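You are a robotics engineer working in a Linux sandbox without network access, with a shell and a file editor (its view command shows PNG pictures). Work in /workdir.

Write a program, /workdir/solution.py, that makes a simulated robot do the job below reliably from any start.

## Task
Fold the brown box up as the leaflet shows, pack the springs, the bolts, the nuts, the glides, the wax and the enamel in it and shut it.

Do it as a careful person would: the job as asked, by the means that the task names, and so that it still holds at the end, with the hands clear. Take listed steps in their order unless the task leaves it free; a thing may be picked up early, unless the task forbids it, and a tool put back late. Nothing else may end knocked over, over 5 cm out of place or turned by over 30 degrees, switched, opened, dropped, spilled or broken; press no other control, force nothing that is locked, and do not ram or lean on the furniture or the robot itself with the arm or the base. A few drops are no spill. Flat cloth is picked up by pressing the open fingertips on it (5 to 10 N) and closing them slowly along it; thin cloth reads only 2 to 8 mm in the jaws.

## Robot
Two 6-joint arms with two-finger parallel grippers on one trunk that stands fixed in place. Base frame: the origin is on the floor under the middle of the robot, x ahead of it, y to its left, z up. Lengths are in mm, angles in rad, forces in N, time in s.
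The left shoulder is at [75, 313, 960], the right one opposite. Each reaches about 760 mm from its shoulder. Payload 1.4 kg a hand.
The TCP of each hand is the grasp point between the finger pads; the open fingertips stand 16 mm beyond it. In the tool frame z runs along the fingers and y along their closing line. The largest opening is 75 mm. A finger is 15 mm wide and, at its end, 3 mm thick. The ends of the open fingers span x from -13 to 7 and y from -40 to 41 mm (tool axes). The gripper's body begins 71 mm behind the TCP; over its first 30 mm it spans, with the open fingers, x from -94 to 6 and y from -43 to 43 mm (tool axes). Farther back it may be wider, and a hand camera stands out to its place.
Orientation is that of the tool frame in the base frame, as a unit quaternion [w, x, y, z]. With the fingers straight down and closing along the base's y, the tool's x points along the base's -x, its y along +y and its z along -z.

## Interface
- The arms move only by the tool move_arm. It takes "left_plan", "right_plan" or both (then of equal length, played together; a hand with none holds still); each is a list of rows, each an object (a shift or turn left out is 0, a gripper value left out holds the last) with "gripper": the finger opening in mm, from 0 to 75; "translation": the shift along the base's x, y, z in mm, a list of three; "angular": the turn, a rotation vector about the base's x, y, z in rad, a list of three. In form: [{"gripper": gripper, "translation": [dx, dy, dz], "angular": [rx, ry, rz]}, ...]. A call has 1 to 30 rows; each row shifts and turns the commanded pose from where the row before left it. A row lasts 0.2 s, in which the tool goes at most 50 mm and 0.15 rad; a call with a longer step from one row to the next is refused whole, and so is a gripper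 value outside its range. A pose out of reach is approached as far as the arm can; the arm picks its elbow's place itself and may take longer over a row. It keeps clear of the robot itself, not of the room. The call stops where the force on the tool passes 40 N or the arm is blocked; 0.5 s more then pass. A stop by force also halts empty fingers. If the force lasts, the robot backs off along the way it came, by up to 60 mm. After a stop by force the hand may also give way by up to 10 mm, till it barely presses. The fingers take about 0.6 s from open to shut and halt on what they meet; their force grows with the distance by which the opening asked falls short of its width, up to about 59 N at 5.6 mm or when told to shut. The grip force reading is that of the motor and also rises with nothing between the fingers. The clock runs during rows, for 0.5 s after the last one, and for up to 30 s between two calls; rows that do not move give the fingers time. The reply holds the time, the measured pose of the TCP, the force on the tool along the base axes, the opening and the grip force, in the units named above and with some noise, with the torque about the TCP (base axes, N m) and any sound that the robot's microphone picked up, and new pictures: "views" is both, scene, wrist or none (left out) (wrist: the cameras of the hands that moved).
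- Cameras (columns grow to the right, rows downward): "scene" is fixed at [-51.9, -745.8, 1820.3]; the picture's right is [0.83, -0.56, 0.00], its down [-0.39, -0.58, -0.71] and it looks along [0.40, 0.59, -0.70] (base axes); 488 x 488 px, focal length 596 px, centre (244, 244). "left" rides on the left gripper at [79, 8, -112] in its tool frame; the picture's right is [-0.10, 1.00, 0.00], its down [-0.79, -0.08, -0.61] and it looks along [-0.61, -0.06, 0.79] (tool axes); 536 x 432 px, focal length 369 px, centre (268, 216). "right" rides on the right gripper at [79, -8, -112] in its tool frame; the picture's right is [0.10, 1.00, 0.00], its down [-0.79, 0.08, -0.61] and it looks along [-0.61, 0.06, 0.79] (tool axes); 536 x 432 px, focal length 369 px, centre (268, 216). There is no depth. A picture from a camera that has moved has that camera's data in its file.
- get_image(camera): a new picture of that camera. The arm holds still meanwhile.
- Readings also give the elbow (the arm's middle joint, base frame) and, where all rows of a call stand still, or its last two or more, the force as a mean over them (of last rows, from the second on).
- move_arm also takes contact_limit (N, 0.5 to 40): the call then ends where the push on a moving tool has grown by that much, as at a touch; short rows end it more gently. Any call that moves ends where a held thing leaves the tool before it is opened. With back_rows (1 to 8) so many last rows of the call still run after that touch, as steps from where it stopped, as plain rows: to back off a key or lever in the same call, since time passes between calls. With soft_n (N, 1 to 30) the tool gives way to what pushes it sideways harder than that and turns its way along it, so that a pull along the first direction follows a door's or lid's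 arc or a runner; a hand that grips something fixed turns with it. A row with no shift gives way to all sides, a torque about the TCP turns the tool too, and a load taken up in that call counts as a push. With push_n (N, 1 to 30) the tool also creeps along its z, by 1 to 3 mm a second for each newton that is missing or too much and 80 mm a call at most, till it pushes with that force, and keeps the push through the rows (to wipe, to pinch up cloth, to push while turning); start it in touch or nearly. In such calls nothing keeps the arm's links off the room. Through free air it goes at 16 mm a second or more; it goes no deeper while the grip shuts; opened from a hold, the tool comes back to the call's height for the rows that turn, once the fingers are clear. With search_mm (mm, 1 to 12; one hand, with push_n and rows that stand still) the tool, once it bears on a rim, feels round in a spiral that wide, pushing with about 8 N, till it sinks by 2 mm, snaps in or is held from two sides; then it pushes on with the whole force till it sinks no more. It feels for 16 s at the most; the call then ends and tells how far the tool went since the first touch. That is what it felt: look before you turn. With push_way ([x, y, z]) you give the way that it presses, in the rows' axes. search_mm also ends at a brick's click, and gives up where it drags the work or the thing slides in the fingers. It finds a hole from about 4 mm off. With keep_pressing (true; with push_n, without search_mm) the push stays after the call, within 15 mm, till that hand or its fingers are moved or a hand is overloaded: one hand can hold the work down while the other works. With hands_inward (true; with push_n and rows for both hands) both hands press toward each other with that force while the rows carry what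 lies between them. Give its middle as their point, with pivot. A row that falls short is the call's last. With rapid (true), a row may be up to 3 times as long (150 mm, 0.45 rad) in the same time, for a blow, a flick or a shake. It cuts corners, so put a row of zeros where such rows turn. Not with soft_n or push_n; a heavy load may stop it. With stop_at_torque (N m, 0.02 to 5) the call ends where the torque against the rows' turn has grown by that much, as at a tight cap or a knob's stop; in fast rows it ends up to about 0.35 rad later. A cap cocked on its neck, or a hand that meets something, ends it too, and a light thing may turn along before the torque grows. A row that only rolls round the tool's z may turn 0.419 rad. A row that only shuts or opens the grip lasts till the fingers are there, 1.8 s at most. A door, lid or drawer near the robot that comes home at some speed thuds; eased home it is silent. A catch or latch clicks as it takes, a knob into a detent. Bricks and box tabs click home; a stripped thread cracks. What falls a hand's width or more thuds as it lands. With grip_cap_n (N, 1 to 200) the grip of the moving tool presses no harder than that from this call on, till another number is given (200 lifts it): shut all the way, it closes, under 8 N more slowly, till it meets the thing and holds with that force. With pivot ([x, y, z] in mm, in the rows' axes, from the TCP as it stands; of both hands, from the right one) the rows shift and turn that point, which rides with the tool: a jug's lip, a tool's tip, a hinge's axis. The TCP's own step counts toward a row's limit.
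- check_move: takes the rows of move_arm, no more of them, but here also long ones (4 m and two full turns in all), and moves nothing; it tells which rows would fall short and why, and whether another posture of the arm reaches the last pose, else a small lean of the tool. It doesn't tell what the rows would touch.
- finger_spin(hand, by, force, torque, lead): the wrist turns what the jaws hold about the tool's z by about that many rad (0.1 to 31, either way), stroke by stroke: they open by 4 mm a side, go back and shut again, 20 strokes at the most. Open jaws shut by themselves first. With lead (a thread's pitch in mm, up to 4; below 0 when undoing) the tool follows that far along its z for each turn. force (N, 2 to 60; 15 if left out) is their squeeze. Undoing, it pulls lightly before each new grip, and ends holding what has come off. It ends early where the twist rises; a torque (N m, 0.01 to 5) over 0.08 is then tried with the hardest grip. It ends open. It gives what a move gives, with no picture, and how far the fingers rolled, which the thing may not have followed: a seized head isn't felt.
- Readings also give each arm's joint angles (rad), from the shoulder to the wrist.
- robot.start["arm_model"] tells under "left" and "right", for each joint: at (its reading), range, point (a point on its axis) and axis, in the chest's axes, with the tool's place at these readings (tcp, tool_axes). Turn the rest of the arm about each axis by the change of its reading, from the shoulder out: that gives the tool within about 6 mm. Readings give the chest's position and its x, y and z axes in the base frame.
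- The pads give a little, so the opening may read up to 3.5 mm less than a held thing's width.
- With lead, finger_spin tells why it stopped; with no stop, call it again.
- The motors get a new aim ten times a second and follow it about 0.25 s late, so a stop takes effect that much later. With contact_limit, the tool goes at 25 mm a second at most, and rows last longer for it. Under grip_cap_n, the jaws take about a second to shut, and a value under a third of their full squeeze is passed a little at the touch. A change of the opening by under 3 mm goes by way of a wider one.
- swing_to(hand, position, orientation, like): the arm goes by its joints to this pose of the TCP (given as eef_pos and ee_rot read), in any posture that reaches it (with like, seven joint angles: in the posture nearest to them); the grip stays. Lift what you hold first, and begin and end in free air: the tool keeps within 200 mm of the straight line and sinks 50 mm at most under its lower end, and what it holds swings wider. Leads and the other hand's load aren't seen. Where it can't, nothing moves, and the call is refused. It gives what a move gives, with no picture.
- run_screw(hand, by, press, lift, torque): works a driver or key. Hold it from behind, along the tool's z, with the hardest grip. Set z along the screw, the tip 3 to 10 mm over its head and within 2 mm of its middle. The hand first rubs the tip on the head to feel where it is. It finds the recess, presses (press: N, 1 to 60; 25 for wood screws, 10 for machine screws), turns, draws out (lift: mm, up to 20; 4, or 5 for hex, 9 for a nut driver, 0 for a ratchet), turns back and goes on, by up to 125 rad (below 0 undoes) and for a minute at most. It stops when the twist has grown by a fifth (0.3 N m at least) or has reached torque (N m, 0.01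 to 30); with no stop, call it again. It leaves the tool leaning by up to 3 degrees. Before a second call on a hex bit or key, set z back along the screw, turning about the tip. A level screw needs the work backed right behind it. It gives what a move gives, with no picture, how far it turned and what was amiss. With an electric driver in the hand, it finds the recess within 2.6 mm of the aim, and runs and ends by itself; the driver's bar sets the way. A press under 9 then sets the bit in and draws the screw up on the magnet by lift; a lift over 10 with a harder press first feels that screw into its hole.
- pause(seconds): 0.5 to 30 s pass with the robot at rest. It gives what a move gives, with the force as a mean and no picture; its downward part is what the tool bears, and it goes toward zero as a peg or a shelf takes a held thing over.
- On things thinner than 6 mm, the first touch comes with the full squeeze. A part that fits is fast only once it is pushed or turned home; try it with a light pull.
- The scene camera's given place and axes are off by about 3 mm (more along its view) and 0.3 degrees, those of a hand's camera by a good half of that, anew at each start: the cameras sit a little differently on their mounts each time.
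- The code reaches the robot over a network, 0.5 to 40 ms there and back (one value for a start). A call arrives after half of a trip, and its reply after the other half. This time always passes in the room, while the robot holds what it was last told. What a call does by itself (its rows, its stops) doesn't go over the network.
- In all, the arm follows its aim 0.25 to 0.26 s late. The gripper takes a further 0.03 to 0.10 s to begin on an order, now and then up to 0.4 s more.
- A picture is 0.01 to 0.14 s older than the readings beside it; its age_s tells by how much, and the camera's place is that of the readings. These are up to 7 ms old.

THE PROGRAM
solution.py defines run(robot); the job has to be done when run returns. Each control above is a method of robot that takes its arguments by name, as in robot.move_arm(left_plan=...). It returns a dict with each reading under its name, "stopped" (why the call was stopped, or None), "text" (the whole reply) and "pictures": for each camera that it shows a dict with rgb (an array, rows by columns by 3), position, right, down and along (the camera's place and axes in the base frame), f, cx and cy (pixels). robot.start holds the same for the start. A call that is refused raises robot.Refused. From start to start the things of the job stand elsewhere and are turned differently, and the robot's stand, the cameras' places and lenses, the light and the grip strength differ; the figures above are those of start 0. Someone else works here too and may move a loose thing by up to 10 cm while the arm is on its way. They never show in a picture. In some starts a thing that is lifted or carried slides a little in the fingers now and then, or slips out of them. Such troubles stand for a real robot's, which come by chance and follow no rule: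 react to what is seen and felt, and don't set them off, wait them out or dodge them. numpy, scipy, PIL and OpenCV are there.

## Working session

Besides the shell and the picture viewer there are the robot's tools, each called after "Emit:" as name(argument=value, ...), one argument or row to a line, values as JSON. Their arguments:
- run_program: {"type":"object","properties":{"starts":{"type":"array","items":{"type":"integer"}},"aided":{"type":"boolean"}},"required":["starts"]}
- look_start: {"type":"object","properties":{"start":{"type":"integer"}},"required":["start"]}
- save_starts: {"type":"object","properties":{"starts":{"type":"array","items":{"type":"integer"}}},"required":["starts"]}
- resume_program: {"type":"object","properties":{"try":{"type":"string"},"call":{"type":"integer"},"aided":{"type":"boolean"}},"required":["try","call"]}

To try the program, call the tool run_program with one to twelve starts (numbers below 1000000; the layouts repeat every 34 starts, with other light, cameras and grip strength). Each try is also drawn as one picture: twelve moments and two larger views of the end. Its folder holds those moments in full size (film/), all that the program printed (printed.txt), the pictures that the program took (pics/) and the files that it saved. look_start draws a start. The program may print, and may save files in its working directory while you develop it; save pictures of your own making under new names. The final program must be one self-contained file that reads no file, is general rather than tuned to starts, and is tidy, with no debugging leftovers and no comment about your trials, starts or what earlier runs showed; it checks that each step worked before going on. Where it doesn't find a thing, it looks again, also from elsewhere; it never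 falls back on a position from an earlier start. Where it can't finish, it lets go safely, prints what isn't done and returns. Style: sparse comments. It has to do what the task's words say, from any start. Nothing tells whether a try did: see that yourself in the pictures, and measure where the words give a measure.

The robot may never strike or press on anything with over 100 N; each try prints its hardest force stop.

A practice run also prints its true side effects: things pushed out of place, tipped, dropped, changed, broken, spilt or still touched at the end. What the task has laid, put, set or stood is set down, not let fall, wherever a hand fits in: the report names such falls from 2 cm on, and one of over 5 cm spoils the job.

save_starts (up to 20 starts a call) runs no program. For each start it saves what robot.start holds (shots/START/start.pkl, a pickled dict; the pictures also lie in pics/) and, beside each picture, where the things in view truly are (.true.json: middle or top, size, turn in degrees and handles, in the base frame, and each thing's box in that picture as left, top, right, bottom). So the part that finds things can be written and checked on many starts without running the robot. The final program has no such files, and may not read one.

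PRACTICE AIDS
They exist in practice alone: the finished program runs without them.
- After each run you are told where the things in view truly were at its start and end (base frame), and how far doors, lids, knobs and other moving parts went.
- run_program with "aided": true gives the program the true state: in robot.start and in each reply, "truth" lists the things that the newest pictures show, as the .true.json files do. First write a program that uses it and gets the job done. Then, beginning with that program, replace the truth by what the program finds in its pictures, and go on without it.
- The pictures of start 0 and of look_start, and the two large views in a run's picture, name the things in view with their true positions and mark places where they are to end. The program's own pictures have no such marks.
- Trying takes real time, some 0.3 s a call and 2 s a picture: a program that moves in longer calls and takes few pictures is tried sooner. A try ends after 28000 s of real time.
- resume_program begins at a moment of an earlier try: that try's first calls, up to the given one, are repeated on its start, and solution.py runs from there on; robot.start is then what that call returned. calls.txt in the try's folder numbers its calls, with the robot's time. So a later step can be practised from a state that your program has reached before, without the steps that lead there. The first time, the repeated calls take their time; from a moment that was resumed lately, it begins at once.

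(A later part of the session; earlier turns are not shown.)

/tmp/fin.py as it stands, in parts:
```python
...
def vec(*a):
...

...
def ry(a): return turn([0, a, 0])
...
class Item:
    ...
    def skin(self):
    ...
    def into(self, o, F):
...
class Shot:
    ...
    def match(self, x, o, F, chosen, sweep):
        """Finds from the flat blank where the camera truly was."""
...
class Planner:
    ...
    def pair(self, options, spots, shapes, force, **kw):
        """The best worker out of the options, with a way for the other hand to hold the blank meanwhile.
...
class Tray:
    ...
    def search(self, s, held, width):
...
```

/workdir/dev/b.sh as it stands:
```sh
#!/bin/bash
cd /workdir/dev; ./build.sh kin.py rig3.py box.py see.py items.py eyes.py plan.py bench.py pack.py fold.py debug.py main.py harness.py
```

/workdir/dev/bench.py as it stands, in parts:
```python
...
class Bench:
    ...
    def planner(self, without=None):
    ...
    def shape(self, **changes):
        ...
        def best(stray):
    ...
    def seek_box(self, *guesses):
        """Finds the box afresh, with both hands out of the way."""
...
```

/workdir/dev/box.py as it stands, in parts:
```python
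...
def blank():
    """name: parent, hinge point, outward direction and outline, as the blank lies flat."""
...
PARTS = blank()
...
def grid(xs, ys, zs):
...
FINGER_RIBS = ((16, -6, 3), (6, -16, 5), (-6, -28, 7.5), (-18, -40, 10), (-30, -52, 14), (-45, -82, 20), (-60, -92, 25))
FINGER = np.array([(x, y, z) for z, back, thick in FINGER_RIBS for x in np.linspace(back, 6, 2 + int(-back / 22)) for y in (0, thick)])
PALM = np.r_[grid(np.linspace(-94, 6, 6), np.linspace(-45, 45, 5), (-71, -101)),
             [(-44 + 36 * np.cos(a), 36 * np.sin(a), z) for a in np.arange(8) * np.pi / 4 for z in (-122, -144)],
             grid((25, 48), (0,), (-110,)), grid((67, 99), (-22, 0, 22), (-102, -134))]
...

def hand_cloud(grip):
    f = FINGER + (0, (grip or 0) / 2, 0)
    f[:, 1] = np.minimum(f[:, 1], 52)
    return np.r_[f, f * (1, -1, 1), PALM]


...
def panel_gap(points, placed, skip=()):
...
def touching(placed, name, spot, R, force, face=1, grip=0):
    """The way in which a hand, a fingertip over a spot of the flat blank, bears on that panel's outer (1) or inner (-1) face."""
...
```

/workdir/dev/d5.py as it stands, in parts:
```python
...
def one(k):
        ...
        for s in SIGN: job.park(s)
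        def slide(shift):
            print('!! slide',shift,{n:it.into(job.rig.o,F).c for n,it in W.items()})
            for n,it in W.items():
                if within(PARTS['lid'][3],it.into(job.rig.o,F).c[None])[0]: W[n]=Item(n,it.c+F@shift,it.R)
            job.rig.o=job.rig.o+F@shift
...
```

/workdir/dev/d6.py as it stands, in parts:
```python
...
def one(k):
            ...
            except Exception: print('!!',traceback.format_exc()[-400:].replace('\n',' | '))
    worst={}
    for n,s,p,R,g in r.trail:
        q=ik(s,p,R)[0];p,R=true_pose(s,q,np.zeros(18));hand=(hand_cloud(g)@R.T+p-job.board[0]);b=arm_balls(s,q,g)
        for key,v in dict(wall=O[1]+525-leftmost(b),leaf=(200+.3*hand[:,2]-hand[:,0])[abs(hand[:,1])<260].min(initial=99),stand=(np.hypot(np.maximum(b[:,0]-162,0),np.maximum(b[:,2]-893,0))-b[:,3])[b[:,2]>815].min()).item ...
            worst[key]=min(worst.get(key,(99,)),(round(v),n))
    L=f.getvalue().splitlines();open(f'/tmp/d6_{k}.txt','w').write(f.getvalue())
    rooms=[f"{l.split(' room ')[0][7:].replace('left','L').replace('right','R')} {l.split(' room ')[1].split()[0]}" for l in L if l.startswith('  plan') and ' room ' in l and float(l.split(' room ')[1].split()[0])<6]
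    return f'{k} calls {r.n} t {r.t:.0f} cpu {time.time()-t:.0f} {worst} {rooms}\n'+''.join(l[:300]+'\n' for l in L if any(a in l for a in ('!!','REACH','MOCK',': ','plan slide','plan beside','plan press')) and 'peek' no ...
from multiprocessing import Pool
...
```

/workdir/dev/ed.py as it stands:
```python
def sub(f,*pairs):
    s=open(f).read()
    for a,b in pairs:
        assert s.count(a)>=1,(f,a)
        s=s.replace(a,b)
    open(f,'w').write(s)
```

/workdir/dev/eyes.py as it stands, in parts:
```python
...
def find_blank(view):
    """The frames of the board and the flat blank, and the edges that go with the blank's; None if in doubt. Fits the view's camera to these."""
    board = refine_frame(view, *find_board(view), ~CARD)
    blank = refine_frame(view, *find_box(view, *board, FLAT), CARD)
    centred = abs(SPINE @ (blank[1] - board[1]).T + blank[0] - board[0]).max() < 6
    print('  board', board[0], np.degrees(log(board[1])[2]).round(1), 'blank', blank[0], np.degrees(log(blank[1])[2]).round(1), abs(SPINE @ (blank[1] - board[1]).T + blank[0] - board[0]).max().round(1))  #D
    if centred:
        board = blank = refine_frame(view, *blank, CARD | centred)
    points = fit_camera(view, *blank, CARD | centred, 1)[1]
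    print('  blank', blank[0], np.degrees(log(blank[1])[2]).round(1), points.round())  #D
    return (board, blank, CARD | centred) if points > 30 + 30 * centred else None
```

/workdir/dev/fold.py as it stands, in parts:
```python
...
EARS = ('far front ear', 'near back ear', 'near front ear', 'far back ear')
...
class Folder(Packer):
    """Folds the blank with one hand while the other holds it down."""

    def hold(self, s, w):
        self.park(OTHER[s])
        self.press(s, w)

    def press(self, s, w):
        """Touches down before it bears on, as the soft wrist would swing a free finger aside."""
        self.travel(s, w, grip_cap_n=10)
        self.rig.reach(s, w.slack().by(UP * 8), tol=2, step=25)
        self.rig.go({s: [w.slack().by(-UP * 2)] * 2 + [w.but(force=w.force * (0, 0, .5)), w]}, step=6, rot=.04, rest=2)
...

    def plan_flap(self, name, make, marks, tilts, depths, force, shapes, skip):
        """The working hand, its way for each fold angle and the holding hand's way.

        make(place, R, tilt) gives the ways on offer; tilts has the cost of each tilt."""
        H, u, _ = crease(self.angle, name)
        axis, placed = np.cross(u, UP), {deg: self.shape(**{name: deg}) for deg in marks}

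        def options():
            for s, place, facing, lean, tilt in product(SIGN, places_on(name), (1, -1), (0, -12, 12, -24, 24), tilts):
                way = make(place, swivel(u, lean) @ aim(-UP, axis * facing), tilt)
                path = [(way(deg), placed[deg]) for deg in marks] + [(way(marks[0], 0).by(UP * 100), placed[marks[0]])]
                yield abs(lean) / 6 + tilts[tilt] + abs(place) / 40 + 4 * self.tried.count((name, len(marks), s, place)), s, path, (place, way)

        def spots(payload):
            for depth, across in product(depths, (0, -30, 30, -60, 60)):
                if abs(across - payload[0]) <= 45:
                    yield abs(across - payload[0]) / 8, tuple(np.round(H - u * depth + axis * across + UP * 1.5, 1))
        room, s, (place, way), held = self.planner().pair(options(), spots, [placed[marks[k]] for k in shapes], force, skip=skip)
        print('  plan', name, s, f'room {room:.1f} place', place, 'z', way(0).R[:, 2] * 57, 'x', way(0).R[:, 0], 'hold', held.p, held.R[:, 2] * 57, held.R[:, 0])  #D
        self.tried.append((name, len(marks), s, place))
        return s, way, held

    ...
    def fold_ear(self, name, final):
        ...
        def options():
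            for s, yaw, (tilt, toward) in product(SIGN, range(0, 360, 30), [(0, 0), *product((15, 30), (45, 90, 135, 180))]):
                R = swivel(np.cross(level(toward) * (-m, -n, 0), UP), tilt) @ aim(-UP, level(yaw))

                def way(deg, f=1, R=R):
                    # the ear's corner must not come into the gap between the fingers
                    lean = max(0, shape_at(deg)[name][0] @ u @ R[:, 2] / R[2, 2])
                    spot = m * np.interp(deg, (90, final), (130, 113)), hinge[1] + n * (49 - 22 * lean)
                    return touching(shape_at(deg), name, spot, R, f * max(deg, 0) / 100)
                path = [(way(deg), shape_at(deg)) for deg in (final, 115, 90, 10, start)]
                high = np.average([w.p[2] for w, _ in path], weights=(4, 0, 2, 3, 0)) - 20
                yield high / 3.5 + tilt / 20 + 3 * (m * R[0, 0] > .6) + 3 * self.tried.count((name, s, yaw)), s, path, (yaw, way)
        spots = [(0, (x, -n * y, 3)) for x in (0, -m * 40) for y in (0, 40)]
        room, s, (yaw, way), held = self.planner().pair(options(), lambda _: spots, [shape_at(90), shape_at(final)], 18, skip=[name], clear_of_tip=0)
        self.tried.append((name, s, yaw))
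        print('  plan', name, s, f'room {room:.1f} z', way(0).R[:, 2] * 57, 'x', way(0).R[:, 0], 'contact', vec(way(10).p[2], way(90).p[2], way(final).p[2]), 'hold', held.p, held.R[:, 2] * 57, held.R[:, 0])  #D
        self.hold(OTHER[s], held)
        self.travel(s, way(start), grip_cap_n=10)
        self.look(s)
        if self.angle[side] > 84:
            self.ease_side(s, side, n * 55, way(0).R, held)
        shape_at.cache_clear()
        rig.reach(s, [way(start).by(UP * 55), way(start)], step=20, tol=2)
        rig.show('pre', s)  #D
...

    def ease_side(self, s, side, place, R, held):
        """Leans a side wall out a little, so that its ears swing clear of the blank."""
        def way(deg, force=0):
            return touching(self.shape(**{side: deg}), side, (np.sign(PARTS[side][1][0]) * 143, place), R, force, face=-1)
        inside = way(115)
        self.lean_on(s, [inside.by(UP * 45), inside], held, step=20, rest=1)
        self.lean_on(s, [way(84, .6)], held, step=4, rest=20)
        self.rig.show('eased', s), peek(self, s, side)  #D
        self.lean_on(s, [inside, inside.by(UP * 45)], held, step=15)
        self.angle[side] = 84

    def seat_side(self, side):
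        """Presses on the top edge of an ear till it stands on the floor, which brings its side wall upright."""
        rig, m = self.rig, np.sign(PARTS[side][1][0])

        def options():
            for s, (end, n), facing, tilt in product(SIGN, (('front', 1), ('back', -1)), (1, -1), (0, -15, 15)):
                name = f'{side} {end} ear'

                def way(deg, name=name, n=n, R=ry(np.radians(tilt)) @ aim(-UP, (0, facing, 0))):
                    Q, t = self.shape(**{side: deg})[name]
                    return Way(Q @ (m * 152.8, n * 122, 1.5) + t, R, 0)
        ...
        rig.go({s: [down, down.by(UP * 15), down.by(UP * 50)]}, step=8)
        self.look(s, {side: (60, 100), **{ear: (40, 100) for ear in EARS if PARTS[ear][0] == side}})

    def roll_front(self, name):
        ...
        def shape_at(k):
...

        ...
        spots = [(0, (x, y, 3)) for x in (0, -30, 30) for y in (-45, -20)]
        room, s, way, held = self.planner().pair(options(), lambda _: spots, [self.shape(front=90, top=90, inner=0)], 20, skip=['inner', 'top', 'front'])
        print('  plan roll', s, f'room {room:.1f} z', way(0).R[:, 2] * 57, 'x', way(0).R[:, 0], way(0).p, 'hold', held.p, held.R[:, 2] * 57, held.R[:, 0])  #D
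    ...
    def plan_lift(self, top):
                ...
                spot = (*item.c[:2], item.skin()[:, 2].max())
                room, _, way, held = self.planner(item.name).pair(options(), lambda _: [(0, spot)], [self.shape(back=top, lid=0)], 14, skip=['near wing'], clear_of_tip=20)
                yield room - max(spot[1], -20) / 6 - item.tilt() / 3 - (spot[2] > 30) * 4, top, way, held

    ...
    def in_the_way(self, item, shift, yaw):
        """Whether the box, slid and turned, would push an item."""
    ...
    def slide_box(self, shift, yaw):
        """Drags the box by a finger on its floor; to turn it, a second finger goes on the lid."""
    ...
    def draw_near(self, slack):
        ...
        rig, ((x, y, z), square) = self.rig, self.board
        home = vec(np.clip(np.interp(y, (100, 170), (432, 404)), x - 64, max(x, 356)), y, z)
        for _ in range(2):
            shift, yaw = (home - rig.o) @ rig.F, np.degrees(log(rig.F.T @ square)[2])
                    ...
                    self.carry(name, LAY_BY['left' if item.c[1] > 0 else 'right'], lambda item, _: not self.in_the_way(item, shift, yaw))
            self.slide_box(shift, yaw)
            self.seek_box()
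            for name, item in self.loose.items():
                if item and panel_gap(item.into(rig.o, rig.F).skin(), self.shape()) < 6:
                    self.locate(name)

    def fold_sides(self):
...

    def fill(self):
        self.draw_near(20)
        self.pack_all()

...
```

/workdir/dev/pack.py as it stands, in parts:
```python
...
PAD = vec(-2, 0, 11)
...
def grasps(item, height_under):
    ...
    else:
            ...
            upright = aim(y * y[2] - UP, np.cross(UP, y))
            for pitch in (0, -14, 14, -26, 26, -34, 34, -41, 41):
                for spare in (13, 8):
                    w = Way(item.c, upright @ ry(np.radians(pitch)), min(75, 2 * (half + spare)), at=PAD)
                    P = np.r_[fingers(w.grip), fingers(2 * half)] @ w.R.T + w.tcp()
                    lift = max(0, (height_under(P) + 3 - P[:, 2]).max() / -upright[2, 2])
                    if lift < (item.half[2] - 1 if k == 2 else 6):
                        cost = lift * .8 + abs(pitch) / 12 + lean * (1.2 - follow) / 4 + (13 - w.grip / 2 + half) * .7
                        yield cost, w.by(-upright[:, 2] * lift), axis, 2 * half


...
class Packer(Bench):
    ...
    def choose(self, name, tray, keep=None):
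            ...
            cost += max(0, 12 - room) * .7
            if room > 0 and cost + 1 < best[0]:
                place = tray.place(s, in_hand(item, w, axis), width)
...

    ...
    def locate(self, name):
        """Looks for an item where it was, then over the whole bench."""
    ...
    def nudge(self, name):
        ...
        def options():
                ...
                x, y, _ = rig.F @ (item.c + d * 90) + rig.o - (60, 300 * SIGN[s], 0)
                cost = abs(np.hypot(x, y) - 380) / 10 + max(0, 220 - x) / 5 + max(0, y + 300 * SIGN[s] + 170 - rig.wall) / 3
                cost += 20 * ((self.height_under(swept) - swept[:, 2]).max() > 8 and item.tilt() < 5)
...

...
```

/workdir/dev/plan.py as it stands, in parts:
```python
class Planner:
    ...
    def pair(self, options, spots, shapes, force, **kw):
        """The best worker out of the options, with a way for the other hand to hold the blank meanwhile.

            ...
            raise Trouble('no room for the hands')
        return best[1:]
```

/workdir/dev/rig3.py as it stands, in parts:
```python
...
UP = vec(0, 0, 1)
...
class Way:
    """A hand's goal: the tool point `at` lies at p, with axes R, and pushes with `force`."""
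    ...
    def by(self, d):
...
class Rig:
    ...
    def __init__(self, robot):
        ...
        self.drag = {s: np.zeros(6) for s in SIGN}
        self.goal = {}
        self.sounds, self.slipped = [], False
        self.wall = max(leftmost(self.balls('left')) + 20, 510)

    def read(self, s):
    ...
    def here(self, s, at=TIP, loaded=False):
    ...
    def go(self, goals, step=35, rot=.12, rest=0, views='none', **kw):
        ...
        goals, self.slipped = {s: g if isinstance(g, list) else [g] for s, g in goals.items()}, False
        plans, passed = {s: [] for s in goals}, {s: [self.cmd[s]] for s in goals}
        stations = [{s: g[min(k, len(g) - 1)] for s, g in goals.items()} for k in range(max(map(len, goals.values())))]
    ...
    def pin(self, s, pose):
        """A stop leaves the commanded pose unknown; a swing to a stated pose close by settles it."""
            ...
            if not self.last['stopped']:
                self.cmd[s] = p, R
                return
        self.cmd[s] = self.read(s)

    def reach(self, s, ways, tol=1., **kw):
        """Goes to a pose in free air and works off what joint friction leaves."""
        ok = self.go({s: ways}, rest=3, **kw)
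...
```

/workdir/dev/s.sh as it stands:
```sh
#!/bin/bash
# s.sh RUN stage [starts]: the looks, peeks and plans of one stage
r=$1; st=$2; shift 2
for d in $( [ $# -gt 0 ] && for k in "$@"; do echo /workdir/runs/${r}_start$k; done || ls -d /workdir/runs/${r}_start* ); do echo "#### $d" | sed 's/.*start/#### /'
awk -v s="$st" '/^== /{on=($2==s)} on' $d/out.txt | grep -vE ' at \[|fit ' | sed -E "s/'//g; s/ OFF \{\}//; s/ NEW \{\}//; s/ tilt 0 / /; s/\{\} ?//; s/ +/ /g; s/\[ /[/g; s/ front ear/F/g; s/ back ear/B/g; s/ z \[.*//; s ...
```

```bash
cd /workdir/dev; W=200 ./s.sh 060 ears 51 31 | grep -v '^[0-9]* peek' | cut -c1-190 | head -90; grep -n "ITEMS = " -A4 items.py
```

```text
#### 51
== ears 151 431 cpu 30 13:22:15
 plan farF left room 14.6
156 look 145 0.74 err [1.6 -8 ] 0.0 OFF {nearF: -10/-15.3, farF: 0/-39.9}
166 look 86 0.38 err [5.5 -4.8] 4.7 {farF: 95/94.0 s0} OFF {near: 83/87.9, far: 88/94.4, nearF: -9/-15.2}
171 look 176 0.82 err [-0 -8.3] 0.6 {farF: 93/94.0 s6} OFF {nearF: -11/-15.2, farB: 0/-39.7} NEW {farB: -39.7}
 plan nearB right room 3.0
176 look 138 0.93 err [2.9 -8 ] 0.1 OFF {farB: 0/-39.7}
 STOP [(right hand out of reach, approached as far as the arm can, "row 7 (row 7: the arm would meet the robots body; short by 15.0 mm and 0.0 rad)")]
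 STOP [(right hand out of reach, approached as far as the arm can, "row 2 (row 2: the arm would meet the robots body; short by 6.0 mm and 0.0 rad)")]
nearB: a hand was stopped
194 look 159 0.90 err [2.3 -7 ] 0.5 {nearB: -15/-15.2 s5} OFF {farB: 0/-39.7} NEW {near: 82.1}
 plan nearF left room 11.9
202 look 178 0.79 err [1 -8.4] 0.5 OFF {farB: 0/-39.7}
208 look 191 0.84 err [-0.5 -8.7] 0.4 {nearF: 88/88.9 s7} OFF {farB: 0/-39.6} NEW {near: 86.4}
 plan farB right room 9.1
216 look 146 0.78 err [0.8 -8.6] 0.5 OFF {farB: 0/-39.6} NEW {near: 82.2}
227 look 163 0.85 err [1.3 -8.6] 0.5 {farB: 90/90.2 s7} OFF {farF: 92/54.9} NEW {far: 88.1, farF: 54.9}
 plan seat near (np.float64(14.814930556380693), 15, np.float64(0.18506944361930758), left)
231 look 149 0.89 err [0.2 -7.8] 0.6 OFF {farF: 93/54.9}
237 look 151 0.86 err [0.6 -8 ] 0.6 {near: 89/88.4 s4, nearB: 40/-15.1 s-0, nearF: 89/88.5 s4} OFF {farF: 95/54.9}
 plan nearB right room 3.6
242 look 113 0.82 err [1.6 -7.6] 0.2 OFF {nearB: 39/-15.1, farF: 95/54.9}
 STOP [(right hand out of reach, approached as far as the arm can, "row 7 (row 7: the arm would meet the robots body; short by 13.0 mm and 0.0 rad)")]
 refused right
 refused right
 refused right
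 STOP [(right hand out of reach, approached as far as the arm can, "row 1 (row 1: the arm would meet the robots body; short by 6.0 mm and 0.0 rad)")]
 refused right
 refused right
 refused right
nearB: a hand was stopped
258 look 160 0.89 err [2.1 -7.1] 0.5 {nearB: -15/-15.0 s6} OFF {farF: 95/54.9} NEW {near: 81.7}
 plan seat near (np.float64(14.619057629591955), 15, np.float64(0.3809423704080454), left)
260 look 151 0.86 err [1.2 -7.7] 0.7 OFF {farF: 95/54.9}
266 look 155 0.87 err [0.9 -7.5] 0.8 {near: 89/88.4 s4, nearB: 40/-15.0 s-0, nearF: 89/88.9 s4} OFF {farF: 95/54.9}
 plan nearB right room 5.3
272 look 97 0.89 err [2.5 -9 ] 0.1 OFF {nearB: 40/-15.0, farF: 95/54.9}
 STOP [(right hand out of reach, approached as far as the arm can, "row 6 (row 6: the arm would meet the robots body; short by 3.0 mm and 0.0 rad)")]
 STOP [(right hand out of reach, approached as far as the arm can, "row 2 (row 2: the arm would meet the robots body; short by 4.0 mm and 0.0 rad)")]
 refused right
 refused right
 refused right
nearB: a hand was stopped
 STOP [(right hand out of reach, approached as far as the arm can, "row 1 (row 1: the arm would meet the robots body; short by 4.0 mm and 0.017 rad)")]
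 refused right
 refused right
 refused right
290 look 149 0.88 err [2.3 -6.4] 0.5 {nearB: -14/-15.0 s6} OFF {farF: 95/54.8} NEW {near: 84.4}
 plan nearB right room -2.6
295 look 159 0.84 err [0.9 -8.6] 0.3 OFF {farF: 95/54.7}
nearB: the arms would meet
311 look 156 0.89 err [2.3 -6.8] 0.6 {nearB: -15/-15.0 s6} OFF {farF: 95/54.7}
 plan seat near (np.float64(14.56533372521387), 15, np.float64(0.43466627478612924), left)
313 look 140 0.85 err [0.7 -7.9] 0.6 OFF {farF: 96/54.7}
319 look 152 0.87 err [0.7 -7.2] 0.8 {near: 89/88.4 s4, nearB: 40/-15.0 s-0, nearF: 89/88.9 s4} OFF {farF: 95/54.7}
!! persist the nearB does not stay in
 seek [-6.3 -31.2 0 ] -5.551461690447526
324 look 219 0.82 err [-0.7 -8.2] 0.7 OFF {nearB: 41/-15.0, farF: 95/54.7}
 plan nearB right room 3.4
330 look 106 0.80 err [2 -8.1] 0.2 OFF {nearB: 39/-15.0, farF: 95/54.7}
 STOP [(right hand out of reach, approached as far as the arm can, "row 2 (row 2: the arm would meet the robots body; short by 6.0 mm and 0.0 rad)")]
nearB: a hand was stopped
346 look 160 0.90 err [1.7 -7.9] 0.5 {nearB: -15/-14.9 s5} OFF {farF: 95/54.7} NEW {near: 81.3}
 plan seat far (np.float64(14.638591641869434), 15, np.float64(0.36140835813056543), left)
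348 look 166 0.85 err [0.7 -8.3] 0.5 OFF {farF: 96/54.7}
354 look 186 0.82 err [1.6 -8.2] 0.7 {far: 91/91.9 s5, farF: 61/54.7 s2, farB: 91/91.7 s5}
 plan seat near (np.float64(14.682778905842957), 15, np.float64(0.31722109415704364), left)
356 look 150 0.87 err [1.4 -7.1] 0.9 
362 look 159 0.89 err [1.1 -7.4] 0.9 {near: 89/88.4 s4, nearB: 40/-14.9 s-0, nearF: 88/88.3 s4}
 plan farF left room 12.5
370 look 120 0.68 err [1 -7.1] 0.6 OFF {nearB: 39/-14.9}
380 look 159 0.81 err [1.3 -9 ] -0.6 {farF: 91/90.3 s7} OFF {nearB: 39/-14.9} NEW {far: 84.8}
 plan nearB right room 0.4
388 look 131 0.68 err [0.9 -8.2] 0.4 OFF {nearB: 37/-14.9}
401 look 165 0.67 err [1.7 -8 ] 0.4 {nearB: 87/87.7 s2} OFF {near: 82/88.7, far: 80/84.3, farB: 85/90.1}
405 look 158 0.86 err [2.2 -7.6] 0.5 {nearB: 88/87.7 s7} OFF {farB: 86/90.1} NEW {near: 81.9}
 plan seat far (np.float64(14.292592162469253), 15, np.float64(0.7074078375307474), left)
407 look 152 0.79 err [1.4 -7.8] 0.4 
413 look 164 0.83 err [2.2 -7.8] 0.6 {far: 92/91.9 s6, farF: 89/89.1 s4, farB: 89/90.1 s1}
 plan seat near (np.float64(14.465872125257363), 15, np.float64(0.5341278747426372), left)
415 look 147 0.87 err [1.4 -7.9] 0.7 
421 look 148 0.91 err [1.8 -7 ] 0.9 {near: 89/88.7 s4, nearB: 88/87.7 s2, nearF: 89/88.4 s4}
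#### 31
== ears 147 419 cpu 33 13:21:24
 plan farF left room 15.0
153 look 173 0.83 err [-25.8 -12.7] 8.4 OFF {nearF: 2/-37.6, farB: -1/-36.3}
163 look 169 0.77 err [-29.6 -12.5] 8.4 {farF: 95/94.0 s4} OFF {nearF: 2/-37.6, farB: -1/-36.3}
 plan nearB right room 3.5
172 look 121 0.80 err [-26.4 -12.4] 7.9 OFF {nearF: 2/-37.4, farB: -1/-36.3}
3:ITEMS = {'springs': (100, 49, 16), 'bolts': (60, 36, 20), 'nuts': (42, 32, 19), 'glides': (56, 36, 20), 'wax': (40, 40, 19), 'enamel': (34, 34, 19)}
4-# bearing, least strength and spread of each colour in the plane of log(R/G) and log(G/B)
5-HUES = {'bolts': (228, .18, .5), 'nuts': (84, .5, .17), 'glides': (138, .17, .55), 'wax': (6, .28, .35), 'enamel': (306, .15, .55)}
6-COMPASS = np.array([level(a)[:2] for a in range(0, 360, 15)])
7-
```

```bash
cd /workdir/dev; cat > e8_.py <<'EOF'
from ed import sub
sub('rig3.py',
("        self.goal = {}\n", "        self.goal, self.adrift = {}, set()\n"),
("""        plans, passed = {s: [] for s in goals}""", """        for s in self.adrift & set(goals):
            if self.here(s).p[2] > 70:
                self.pin(s, self.cmd[s])
        plans, passed = {s: [] for s in goals}"""),
("""                self.cmd[s] = p, R
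                return
        self.cmd[s] = self.read(s)
""", """                self.cmd[s] = p, R
                return self.adrift.discard(s)
        if s not in self.adrift or pose is not self.cmd[s]:
            self.cmd[s] = self.read(s)
        self.adrift.add(s)
"""))
sub('eyes.py', ("blank[0] - board[0]).max() < 6\n", "blank[0] - board[0]).max() < 14\n"))
sub('box.py',
("""def hand_cloud(grip):
    f = FINGER + (0, (grip or 0) / 2, 0)
    f[:, 1] = np.minimum(f[:, 1], 52)
    return np.r_[f, f * (1, -1, 1), PALM]
""", """def dotted(corners, gap=8):
    return np.concatenate([np.linspace(a, b, int(np.linalg.norm(vec(*a) - b) / gap) + 2)[1:-1] for a, b in zip(corners, corners[1:])])


@lru_cache(None)
def hand_cloud(grip):
    ridges = [dotted([(x * back + 6 * (1 - x), thick, z) for z, back, thick in FINGER_RIBS]) for x in (0, 1)]
    f = np.concatenate([FINGER] + ridges) + (0, (grip or 0) / 2, 0)
    f[:, 1] = np.minimum(f[:, 1], 52)
    return np.r_[f, f * (1, -1, 1), PALM, dotted([(6, 45, -71), (-94, 45, -71), (-94, -45, -71), (6, -45, -71), (6, 45, -71)])]
"""))
sub('pack.py',
("""            for pitch in (0, -14, 14, -26, 26, -34, 34, -41, 41):
                for spare in (13, 8):
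                    w = Way(item.c, upright @ ry(np.radians(pitch)), min(75, 2 * (half + spare)), at=PAD)
""", """            along = item.R[:, abs(upright[:, 0] @ item.R).argmax()]
            end = item.half @ abs(along @ item.R) - 22
            for pitch in (0, -14, 14, -26, 26, -34, 34, -41, 41):
                R = upright @ ry(np.radians(pitch))
                for spare, off in product((13, 8), (0, end)[:1 + (end > 10 and abs(pitch) > 20)]):
                    w = Way(item.c - along * np.sign(along[:2] @ R[:2, 2]) * off, R, min(75, 2 * (half + spare)), at=PAD)
"""),
("lean * (1.2 - follow) / 4 + (13 - w.grip / 2 + half) * .7\n", "lean * (1.2 - follow) / 4 + (13 - w.grip / 2 + half) * .7 + off / 4\n"),
("            if room > 0 and cost + 1 < best[0]:", "            if room > -2 * bool(keep) and cost + 1 < best[0]:"),
("""                cost = abs(np.hypot(x, y) - 380) / 10 +""", """                if np.hypot(x, y) > 640:
                    continue
                cost = abs(np.hypot(x, y) - 380) / 10 +"""))
sub('fold.py',
('''    """Folds the blank with one hand while the other holds it down."""
''', '''    """Folds the blank with one hand while the other holds it down."""
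    leeway = vec(0, 0, 0)
'''),
("""    def plan_flap(self, name, make""", '''    def with_room(self, plan, least):
        """Makes a plan; if it leaves the hands too little room, the box is first slid to where they have more."""
        rig = self.rig

        def rated(shift):
            o, rig.o = rig.o, rig.o + shift
            try:
                return plan()
            except Trouble:
                return (-9,)
            finally:
                rig.o = o
        found = rated(0)
        if found[0] >= least:
            return found
        items = self.planner().items[:sum(map(bool, self.loose.values()))]
        shifts = [d for d in grid((-40, -20, 0, 20, 40), (0, -40), (0,)) if d.any() and -70 < (rig.o + d - self.board[0])[0] < 43
                  and (rig.o + d - self.board[0])[1] > -50 and not any(self.in_the_way(item, d @ rig.F, 0) for item in items)]
        room, shift = max(((min(rated(d)[0], least + 5) - np.linalg.norm(d) / 25, d) for d in shifts), key=lambda offer: offer[0], default=(-9, 0))
        print('  make room', round(found[0], 1), round(room, 1), shift)  #D
        if room > found[0] + 1.5:
            self.move_box(shift @ rig.F, 0)
            self.leeway = self.leeway + shift
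        return plan()

    def plan_flap(self, name, make'''),
("""        room, s, (place, way), held = self.planner().pair(options(), spots, [placed[marks[k]] for k in shapes], force, skip=skip)
""", """        room, s, (place, way), held = self.with_room(lambda: self.planner().pair(options(), spots, [placed[marks[k]] for k in shapes], force, skip=skip), 0)
"""),
("""                path = [(way(deg), shape_at(deg)) for deg in (final, 115, 90, 10, start)]
                high = np.average([w.p[2] for w, _ in path], weights=(4, 0, 2, 3, 0)) - 20
""", """                path = [(way(deg), shape_at(deg)) for deg in (final, 115, 90, 50, 10, -20, start)]
                high = np.average([w.p[2] for w, _ in path], weights=(4, 0, 2, 0, 3, 0, 0)) - 20
                path += [(way(start).by(UP * 55), {}), (self.inside(side, n * 55, R, 115), {})]
"""),
("""        room, s, (yaw, way), held = self.planner().pair(options(), lambda _: spots, [shape_at(90), shape_at(final)], 18, skip=[name], clear_of_tip=0)
""", """        offers, shapes = list(options()), [shape_at(90), shape_at(final)]
        room, s, (yaw, way), held = self.with_room(lambda: self.planner().pair(offers, lambda _: spots, shapes, 18, skip=[name], clear_of_tip=0), 3)
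"""),
('''    def ease_side(self, s, side, place, R, held):
        """Leans a side wall out a little, so that its ears swing clear of the blank."""
        def way(deg, force=0):
            return touching(self.shape(**{side: deg}), side, (np.sign(PARTS[side][1][0]) * 143, place), R, force, face=-1)
        inside = way(115)
''', '''    def inside(self, side, place, R, deg, force=0):
        return touching(self.shape(**{side: deg}), side, (np.sign(PARTS[side][1][0]) * 143, place), R, force, face=-1)

    def ease_side(self, s, side, place, R, held):
        """Leans a side wall out a little, so that its ears swing clear of the blank."""
        inside = self.inside(side, place, R, 115)
'''),
("[way(84, .6)], held", "[self.inside(side, place, R, 84, .6)], held"),
("**{ear: (40, 100) for ear in EARS if PARTS[ear][0] == side}})", "**{ear: (40, 100) for ear in EARS if PARTS[ear][0] == side and self.angle[ear] > 30}})"),
("""max(x, 356)), y, z)
""", """max(x, 356)), y, z) + self.leeway
"""),
("""            self.slide_box(shift, yaw)
            self.seek_box()
            for name, item in self.loose.items():
                if item and panel_gap(item.into(rig.o, rig.F).skin(), self.shape()) < 6:
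                    self.locate(name)
""", """            self.move_box(shift, yaw)

    def move_box(self, shift, yaw):
        self.slide_box(shift, yaw)
        self.seek_box()
        for name, item in self.loose.items():
            if item and panel_gap(item.into(self.rig.o, self.rig.F).skin(), self.shape()) < 6:
                self.locate(name)
"""),
("""    def fill(self):
""", """    def fill(self):
        self.leeway = vec(0, 0, 0)
"""))
EOF
python3 e8_.py && ./b.sh && export OMP_NUM_THREADS=1 OPENBLAS_NUM_THREADS=1 && sed -i "s/'plan slide','plan beside'/'plan slide','make room','plan beside'/" d6.py && sed -i "s/def slide(shift):/def slide(shift,yaw=0):/" d5.py && time python3 d6.py 17 31 18 32
```

```text
17 calls 596 t 1601 cpu 74 {'wall': (90, 0), 'leaf': (13, 98), 'stand': (-1, 13)} ['near wing R 1.0']
  plan beside (15.0, 15, 0.0)
31 calls 611 t 1634 cpu 78 {'wall': (95, 0), 'leaf': (4, 111), 'stand': (3, 26)} ['near wing L 4.3']
  plan slide [37.1  4.2  0. ] -8.0
  plan beside (15.0, 15, 0.0)
18 calls 608 t 1627 cpu 66 {'wall': (88, 0), 'leaf': (90, 48), 'stand': (15, 362)} []
  plan slide [-64.    2.2   0. ] 0.0
far back ear: the arms would meet
!! inspect far back ear
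far: the arms would meet
!! inspect far
  plan beside (13.0, 15, 2.0)
32 calls 595 t 1599 cpu 59 {'wall': (99,), 'leaf': (24, 98), 'stand': (25, 327)} []
  plan beside (13.0, 15, 2.0)

real	2m21.122s
user	4m32.973s
sys	0m0.192s
```

```bash
cd /workdir/dev; grep -v ' at \[' /tmp/d6_18.txt | sed -n '/== ears/,/== front/p' | cut -c1-250; grep -B6 -A3 'would meet' /tmp/d6_18.txt | cut -c1-200; grep 'plan near back' /tmp/d6_17.txt /tmp/d6_31.txt | cut -c1-250; grep 'plan near back' ../runs/060_start51/out.txt | cut -c1-250
```

```text
== ears 310
  plan far front ear left room 11.0 z [ 14.8  -0.  -55.1] x [-0. -1. -0.] contact [49.3 29.7 12.9] hold [  0. -40.   3.] [ 34.5   6.5 -44.9] [-0.6  0.7 -0.4]
  plan near back ear right room 13.5 z [  0.   14.8 -55.1] x [-0.5  0.8  0.2] contact [42.1 36.4 17.6] hold [ 0. 40.  3.] [  0.   0. -57.] [-0.9  0.3  0. ]
  plan near front ear left room 14.9 z [  0.   0. -57.] x [-0.5 -0.9  0. ] contact [41.4 50.6 16.6] hold [  0. -40.   3.] [ 18.7  19.1 -50.3] [-0.9  0.  -0.3]
  plan far back ear left room 6.7 z [ 28.5   0.  -49.4] x [-0.8 -0.5 -0.4] contact [48.8 55.1 46.1] hold [-40.  40.   3.] [ 39.5  13.5 -38.9] [-0.7 -0.1 -0.7]
far back ear: the arms would meet
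!! inspect far back ear
  plan seat far (14.0, 15, 1.0, 'left')
far: the arms would meet
!! inspect far
  plan seat near (14.0, 15, 1.0, 'left')
  plan seat far (14.0, 15, 1.0, 'left')
== front 375
  plan near front ear left room 14.9 z [  0.   0. -57.] x [-0.5 -0.9  0. ] contact [41.4 50.6 16.6] hold [  0. -40.   3.] [ 18.7  19.1 -50.3] [-0.9  0.  -0.3]
342 pre l at [-141.8  115.3   45.7] err [-0. -0. -0.] [-0.  0.  0.] push [0. 0. 0.]
344 over l at [-72.9  57.1  16.6] err [-0.  0. -0.] [0. 0. 0.] push [-1.1 -0.9 -0.1]
  plan far back ear left room 6.7 z [ 28.5   0.  -49.4] x [-0.8 -0.5 -0.4] contact [48.8 55.1 46.1] hold [-40.  40.   3.] [ 39.5  13.5 -38.9] [-0.7 -0.1 -0.7]
353 pre l at [ 141.6 -115.1   46.3] err [-0.1  0.  -0.1] [0. 0. 0.] push [-0.   0.   0.1]
355 over l at [ 71.8 -51.9  46.1] err [-0.1  0.  -0. ] [ 0.  0. -0.] push [ 1.1  0.9 -0.1]
far back ear: the arms would meet
!! inspect far back ear
  plan seat far (14.0, 15, 1.0, 'left')
far: the arms would meet
!! inspect far
  plan seat near (14.0, 15, 1.0, 'left')
369 seated l at [-72.   94.8  52.2] err [0. 0. 0.] [ 0. -0.  0.] push [-0.   0.  -5.1]
/tmp/d6_17.txt:  plan near back ear right room 9.9 z [-20.2  20.2 -49.4] x [-0.1 -0.9 -0.4] contact [52.2 50.8 32.7] hold [ 0. 40.  3.] [  0.1 -26.8 -50.3] [-0.9  0.3 -0.2]
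/tmp/d6_31.txt:  plan near back ear right room 9.8 z [-20.2  20.2 -49.4] x [-0.1 -0.9 -0.4] contact [52.2 50.8 32.7] hold [ 0. 40.  3.] [  0.8 -26.7 -50.3] [-0.9  0.3 -0.2]
  plan near back ear right room 3.0 z [-14.8   0.  -55.1] x [-0.8  0.5  0.2] contact [39.9 50.1 15.8] hold [ 0. 40.  3.] [  1.  -14.7 -55.1] [-1.   0.3 -0.1]
  plan near back ear right room 3.6 z [-14.8   0.  -55.1] x [-1.   0.   0.3] contact [47.8 51.2 14.8] hold [ 0. 40.  3.] [  9.1 -11.6 -55.1] [-0.9 -0.5 -0. ]
  plan near back ear right room 5.3 z [-14.8   0.  -55.1] x [-0.8  0.5  0.2] contact [40.8 48.3 14.2] hold [ 0. 40.  3.] [  9.1 -11.6 -55.1] [-0.9 -0.5 -0. ]
  plan near back ear right room -2.6 z [-20.2  20.2 -49.4] x [-0.1 -0.9 -0.4] contact [52.2 50.8 19.2] hold [ 0. 40.  3.] [  0.9 -14.7 -55.1] [-1.   0.3 -0.1]
  plan near back ear right room 3.4 z [-14.8   0.  -55.1] x [-1.   0.   0.3] contact [47.7 51.4 14.9] hold [ 0. 40.  3.] [  9.  -11.7 -55.1] [-0.9 -0.5 -0. ]
  plan near back ear right room 0.4 z [-14.8   0.  -55.1] x [-0.8 -0.5  0.2] contact [49.6 39.7 15.8] hold [40. 40.  3.] [  2.1 -26.7 -50.3] [-1.   0.2 -0.2]
```

```bash
cd /workdir/dev; cat > t53.py <<'EOF'
import glob,re
for f in sorted(glob.glob('../runs/0[56]*_start*/out.txt')):
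    L=open(f).read().splitlines()
    for i,l in enumerate(L):
        m=re.match(r'  plan (\w+ \w+ ear) (\w+) room (\S+) z (\[.*?\]).*contact \[(.*?)\]',l)
        if m and float(m[5].split()[2])>23:
            res=None
            for k in L[i+1:i+30]:
                if k.startswith('  plan'): break
                r=re.search(r"'%s': '(\S+ s\S+)'"%m[1],k)
                if r: res=r[1]
                if k.startswith(m[1]+':'): res=k[:50];break
            print(f[8:19],m[1],m[2],m[3],m[4],m[5],res)
EOF
python3 t53.py
```

```text
056_start16 far back ear right 11.3 [ 28.5   0.  -49.4] 43.3 52.9 26.3 87/86.5 s4
056_start17 near back ear right 8.7 [-20.2  20.2 -49.4] 52.2 47.9 33.  84/85.5 s5
056_start5/ far back ear right 2.0 [ 20.2  20.2 -49.4] 43.2 44.  23.6 85/84.6 s6
056_start7/ near front ear left 13.8 [-20.2 -20.2 -49.4] 51.4 51.2 34.1 89/87.1 s7
056_start7/ far back ear right 12.7 [ 28.5   0.  -49.4] 43.2 49.6 23.8 90/89.7 s3
058_start11 far back ear right 14.2 [ -0.   28.5 -49.4] 52.  50.1 43.9 91/89.2 s5
058_start17 near back ear right 10.0 [-20.2  20.2 -49.4] 52.  51.1 32.9 5/1.9 s3
058_start17 near front ear left 13.9 [-20.2 -20.2 -49.4] 52.5 50.4 32.2 2/2.0 s5
058_start17 far back ear right 14.4 [ 20.2  20.2 -49.4] 52.5 50.9 33.3 86/84.5 s4
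058_start18 far back ear left 1.8 [ 28.5   0.  -49.4] 46.7 54.3 46.4 far back ear: the arms would meet
058_start18 far back ear left 1.3 [ 28.5   0.  -49.4] 46.6 54.3 46.3 far back ear: the arms would meet
058_start18 far back ear left 2.0 [ 28.5   0.  -49.4] 46.6 54.4 46.2 far back ear: the arms would meet
058_start18 far back ear left 1.5 [ 28.5   0.  -49.4] 46.5 54.5 46.2 far back ear: the arms would meet
058_start7/ near front ear left 14.1 [-20.2 -20.2 -49.4] 51.6 51.6 33.5 88/87.2 s7
060_start25 near back ear right 7.3 [  0.   0. -57.] 43.1 65.2 52.7 93/97.4 s5
060_start31 far front ear left 15.0 [  0.   0. -57.] 47.8 26.8 46.3 95/94.0 s4
060_start31 near front ear left 9.8 [-20.2 -20.2 -49.4] 52.4 52.3 34.2 -2/2.3 s3
060_start31 near back ear right 1.1 [-14.8   0.  -55.1] 51.6 42.2 33.1 near back ear: a hand was stopped
060_start31 near back ear right 0.3 [-20.2  20.2 -49.4] 52.1 48.9 29.8 near back ear: the arms would meet
060_start32 near back ear right 14.0 [  0.   14.8 -55.1] 44.8 47.3 44.9 55/54.4 s3
060_start32 near back ear right 15.0 [  0.   28.5 -49.4] 51.8 51.3 44.8 94/91.9 s5
060_start40 far front ear left 13.4 [  0.   0. -57.] 47.6 24.7 46.4 96/94.0 s3
060_start51 far front ear left 14.6 [  0.   0. -57.] 47.8 26.1 45.6 93/94.0 s6
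060_start52 far back ear left 2.5 [ 28.5   0.  -49.4] 46.7 54.3 46.2 far back ear: a hand was stopped
```

```bash
cd /workdir/dev; cat > e9_.py <<'EOF'
from ed import sub
sub('plan.py', ("        return best[1:]\n", "        return best\n"),
("""The best worker out of the options, with a way for the other hand to hold the blank meanwhile.""", """The best worker out of the options (score, room, side, payload), with a way for the other hand to hold the blank meanwhile."""))
sub('fold.py',
("""Makes a plan; if it leaves the hands too little room, the box is first slid to where they have more.""", """Makes a plan; if it scores too low, the box is first slid to where the hands have more room."""),
("                return (-9,)\n", "                return (-99,)\n"),
("min(rated(d)[0], least + 5) - np.linalg.norm(d) / 25, d) for d in shifts), key=lambda offer: offer[0], default=(-9, 0))", "rated(d)[0] - np.linalg.norm(d) / 40, d) for d in shifts), key=lambda offer: offer[0], default=(-99, 0))"),
("        room, shift = max((", "        score, shift = max(("),
("round(found[0], 1), round(room, 1), shift)", "round(found[0], 1), round(score, 1), shift)"),
("        if room > found[0] + 1.5:", "        if score > found[0] + 3:"),
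("room, s, (place, way), held = self.with_room(", "score, room, s, (place, way), held = self.with_room("),
("force, skip=skip), 0)", "force, skip=skip), -18)"),
("f'room {room:.1f} place'", "f'room {room:.1f} score {score:.1f} place'"),
("room, s, (yaw, way), held = self.with_room(", "score, room, s, (yaw, way), held = self.with_room("),
("print('  plan', name, s, f'room {room:.1f} z'", "print('  plan', name, s, f'room {room:.1f} score {score:.1f} z'"),
("        room, s, way, held = self.planner().pair(", "        _, room, s, way, held = self.planner().pair("),
("                room, _, way, held = self.planner(item.name)", "                _, room, _, way, held = self.planner(item.name)"))
EOF
python3 e9_.py && ./b.sh && export OMP_NUM_THREADS=1 OPENBLAS_NUM_THREADS=1 && time python3 d6.py 17 18 32 25; for k in 17 18 32 25; do echo "# $k"; grep -E 'plan .* score|make room' /tmp/d6_$k.txt | sed -E 's/ +/ /g; s/ x \[[^]]*\]//; s/hold.*//' | cut -c1-130; done
```

```text
17 calls 614 t 1622 cpu 88 {'wall': (90, 0), 'leaf': (13, 98), 'stand': (-1, 13)} []
  make room -0.1 5.7 [ 40 -40   0]
  make room -5.8 2.8 [-20   0   0]
  plan beside (15.0, 15, 0.0)
18 calls 618 t 1644 cpu 63 {'wall': (88, 0), 'leaf': (77, 363), 'stand': (47, 329)} []
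  plan slide [-64.    2.2   0. ] 0.0
  make room -6.3 2.2 [  0 -40   0]
  plan beside (15.0, 15, 0.0)
32 calls 606 t 1619 cpu 68 {'wall': (99,), 'leaf': (24, 98), 'stand': (15, 454)} []
  make room -1.4 5.4 [-40   0   0]
  plan beside (15.0, 15, 0.0)
25 calls 611 t 1640 cpu 61 {'wall': (30, 0), 'leaf': (19, 307), 'stand': (50, 422)} ['near wing R 4.2']
  REACH left [-56.6  93.   21.6] [24.1 77.6 30.6 93.1 80.3 22.3] -0.09
   MOCK row out of reach left [416.2  94.2 792.8] -0.04
   MOCK row out of reach left [410.8  94.2 792.9] -0.1
   MOCK row out of reach left [410.8  94.2 792.9] -0.1
   MOCK row out of reach left [410.8  94.2 792.9] -0.1
   MOCK out of reach left [410.8  94.2 792.9] -0.1
  REACH left [60. 93. 57.] [24.1 78.3 31.3 91.7 80.3 22.3] -0.07
  REACH left [60. 93. 57.] [24.1 78.6 31.8 91.3 80.2 22.3] -0.06
   MOCK row out of reach left [411.2  94.  790.5] -0.09
   MOCK row out of reach left [411.5  93.9 788.1] -0.08
   MOCK row out of reach left [411.9  93.7 785.6] -0.07
   MOCK row out of reach left [412.3  93.5 783.2] -0.07
   MOCK row out of reach left [412.7  93.4 780.8] -0.06
   MOCK row out of reach left [412.5  92.9 778. ] -0.05
   MOCK row out of reach left [412.3  92.4 775.1] -0.04
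   MOCK row out of reach left [412.1  91.9 772.3] -0.03
   MOCK row out of reach left [411.9  91.4 769.4] -0.03
   MOCK row out of reach left [411.7  90.9 766.6] -0.02
   MOCK row out of reach left [411.5  90.4 763.7] -0.01
   MOCK row out of reach left [411.3  89.9 760.9] -0.0
  REACH left [60. 93. 57.] [24.1 78.3 31.3 91.7 80.3 22.
# 17
 plan near left room 8.8 score 2.2 place 60 z [-11.9 0. -55.8] 
 plan far left room 15.0 score 14.0 place 0 z [ 6. 0. -56.7] 
 plan near left room 7.6 score -2.5 place 60 z [-15.7 0. -54.8] 
 plan far left room 13.4 score 12.4 place 0 z [ 0. 0. -57.] 
 plan near left room 12.7 score 7.4 place 30 z [ 0. -11.9 -55.8] 
 plan near left room 8.1 score 1.5 place 0 z [ 0. -23.2 -52.1] 
 plan near left room 9.9 score 1.2 place 60 z [ 0. 0. -57.] 
 plan far front ear left room 11.0 score 6.7 z [ 14.8 -0. -55.1] contact [49.3 29.7 12.9] 
 make room -0.1 5.7 [ 40 -40 0]
 plan near back ear right room 11.6 score 7.1 z [-10.4 10.4 -55.1] contact [40.2 35.5 18.3] 
 plan near front ear left room 13.4 score 9.0 z [-10.4 -10.4 -55.1] contact [40.2 35.5 18.3] 
 make room -5.8 2.8 [-20 0 0]
 plan far back ear right room 11.6 score 3.3 z [ 28.5 0. -49.4] contact [44.5 51.6 19.2] 
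 plan front left room 14.4 score 13.4 place 0 z [ 0. 6. -56.7] 
 plan far wing right room 13.8 score 11.9 place 0 z [ 6. 0. -56.7] 
 plan near wing right room 12.7 score 6.2 place 0 z [ -5.4 23.2 -51.8] 
 plan flap right room 13.9 score 11.3 place 30 z [ 0. -6. -56.7] 
 plan far wing right room 14.0 score 12.2 place 0 z [ 0. 0. -57.] 
 plan near wing right room 12.7 score 6.2 place -38 z [ 0. 11.9 -55.8] 
 plan flap right room 15.0 score 14.0 place 0 z [ 0. 0. -57.] 
# 18
 plan far left room 14.9 score 10.3 place -30 z [ 11.9 0. -55.8] 
 plan near left room 9.9 score 4.0 place 30 z [ -5.8 -11.9 -55.4] 
 plan far left room 13.0 score 5.6 place 0 z [ 15.7 0. -54.8] 
 plan near left room 9.2 score 3.3 place 30 z [ 0. -11.9 -55.8] 
 plan near left room 12.1 score 2.3 place 60 z [ 0. -11.9 -55.8] 
 plan near left room 8.9 score 3.7 place 0 z [ 0. -11.9 -55.8] 
 plan near left room 9.9 score 2.0 place -30 z [ 0. -23.2 -52.1] 
 plan far front ear left room 11.0 score 5.2 z [ 14.8 -0. -55.1] contact [49.3 29.7 12.9] 
 plan near back ear right room 13.5 score 9.9 z [ 0. 14.8 -55.1] contact [42.1 36.4 17.6] 
 plan near front ear left room 14.9 score 9.5 z [ 0. 0. -57.] contact [41.4 50.6 16.6] 
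 make room -6.3 2.2 [ 0 -40 0]
 plan far back ear right room 9.2 score 3.2 z [ 20.2 20.2 -49.4] contact [47.6 35.9 18.6] 
 plan front left room 15.0 score 13.1 place 0 z [ 0. 6. -56.7] 
 plan far wing right room 11.7 score 7.8 place 0 z [ 11.9 0. -55.8] 
 plan near wing right room 10.7 score 3.2 place -20 z [ -5.8 11.9 -55.4] 
 plan flap right room 12.5 score 10.6 place 0 z [ 0. -6. -56.7] 
 plan far wing right room 10.7 score 2.7 place 0 z [ 15.7 0. -54.8] 
 plan near wing right room 8.2 score 3.3 place -20 z [ 0. 0. -57.] 
 plan flap right room 15.0 score 13.2 place 30 z [ 0. 0. -57.] 
# 32
 plan near left room 9.6 score 4.4 place 0 z [ -5.8 -11.9 -55.4] 
 plan far left room 14.9 score 13.1 place 0 z [ 6. 0. -56.7] 
 plan near left room 8.7 score 5.6 place 0 z [ 0. 0. -57.] 
 plan far left room 10.9 score 5.1 place 60 z [ 7.9 0. -56.4] 
 plan near left room 12.7 score 3.7 place -30 z [ 0. -11.9 -55.8] 
 plan near left room 10.3 score 3.3 place 30 z [ 0. 0. -57.] 
 plan near left room 12.7 score 4.7 place -60 z [ 0. -23.2 -52.1] 
 plan far front ear left room 10.3 score 5.2 z [ 14.8 -0. -55.1] contact [49.3 29.7 12.9] 
 plan near back ear right room 12.1 score 4.7 z [ 0. 28.5 -49.4] contact [52.4 48.8 19.7] 
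 plan near front ear left room 14.9 score 9.5 z [ 0. 0. -57.] contact [41.4 50.6 16.6] 
 make room -1.4 5.4 [-40 0 0]
 plan far back ear right room 12.3 score 6.4 z [ 20.2 20.2 -49.4] contact [47.6 35.9 18.6] 
 plan front left room 15.0 score 13.1 place 0 z [ 0. 6. -56.7] 
 plan far wing right room 14.9 score 9.1 place 0 z [ 5.4 23.2 -51.8] 
 plan near wing right room 10.4 score 2.4 place 20 z [ -6. 0. -56.7] 
 plan flap right room 13.9 score 12.0 place 0 z [ 0. -6. -56.7] 
 plan far wing right room 14.9 score 9.1 place 38 z [ 0. 11.9 -55.8] 
 plan near wing left room 6.4 score -4.8 place -20 z [ -7.9 0. -56.4] 
 plan flap right room 14.9 score 13.1 place 0 z [ 0. 0. -57.] 
# 25
 plan far left room 11.6 score -1.9 place -60 z [ 16.1 -23.2 -49.5] 
 plan near left room 10.0 score 2.1 place -30 z [ -5.4 -23.2 -51.8] 
 plan far left room 11.2 score -3.9 place -60 z [ 22.7 -11.9 -50.9] 
 plan near left room 6.8 score -2.1 place 0 z [ 0. -11.9 -55.8] 
 plan near right room 8.9 score 1.8 place 0 z [ 0. 23.2 -52.1] 
 plan near left room 8.5 score 0.6 place -30 z [ 0. -23.2 -52.1] 
 plan near right room 8.4 score 0.5 place 30 z [ 0. 23.2 -52.1] 
 plan far front ear left room 8.2 score 4.1 z [ 20.2 -20.2 -49.4] contact [46.3 31.3 14.4] 
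 plan near back ear right room 15.0 score 10.5 z [ 0. 0. -57.] contact [41.4 50.6 16.6] 
 plan near front ear left room 15.0 score 9.6 z [ 0. 0. -57.] contact [41.4 50.6 16.6] 
 plan far back ear right room 11.8 score 5.8 z [ 20.2 20.2 -49.4] contact [47.6 35.9 18.6] 
 plan front left room 14.5 score 9.4 place 25 z [ 11.9 5.8 -55.4] 
 plan far wing right room 10.0 score 7.5 place 0 z [ 6. 0. -56.7] 
 plan near wing right room 4.2 score -2.7 place 38 z [ -6. 0. -56.7] 
 plan flap right room 13.2 score 11.4 place 0 z [ 0. -6. -56.7] 
 plan far wing right room 10.0 score 4.9 place 0 z [ 7.9 0. -56.4] 
 plan near wing right room 12.1 score 2.0 place 20 z [ 0. 11.9 -55.8] 
 plan flap right room 14.1 score 11.5 place 30 z [ 0. 0. -57.] 
real	2m30.444s
user	4m38.812s
sys	0m0.195s
```

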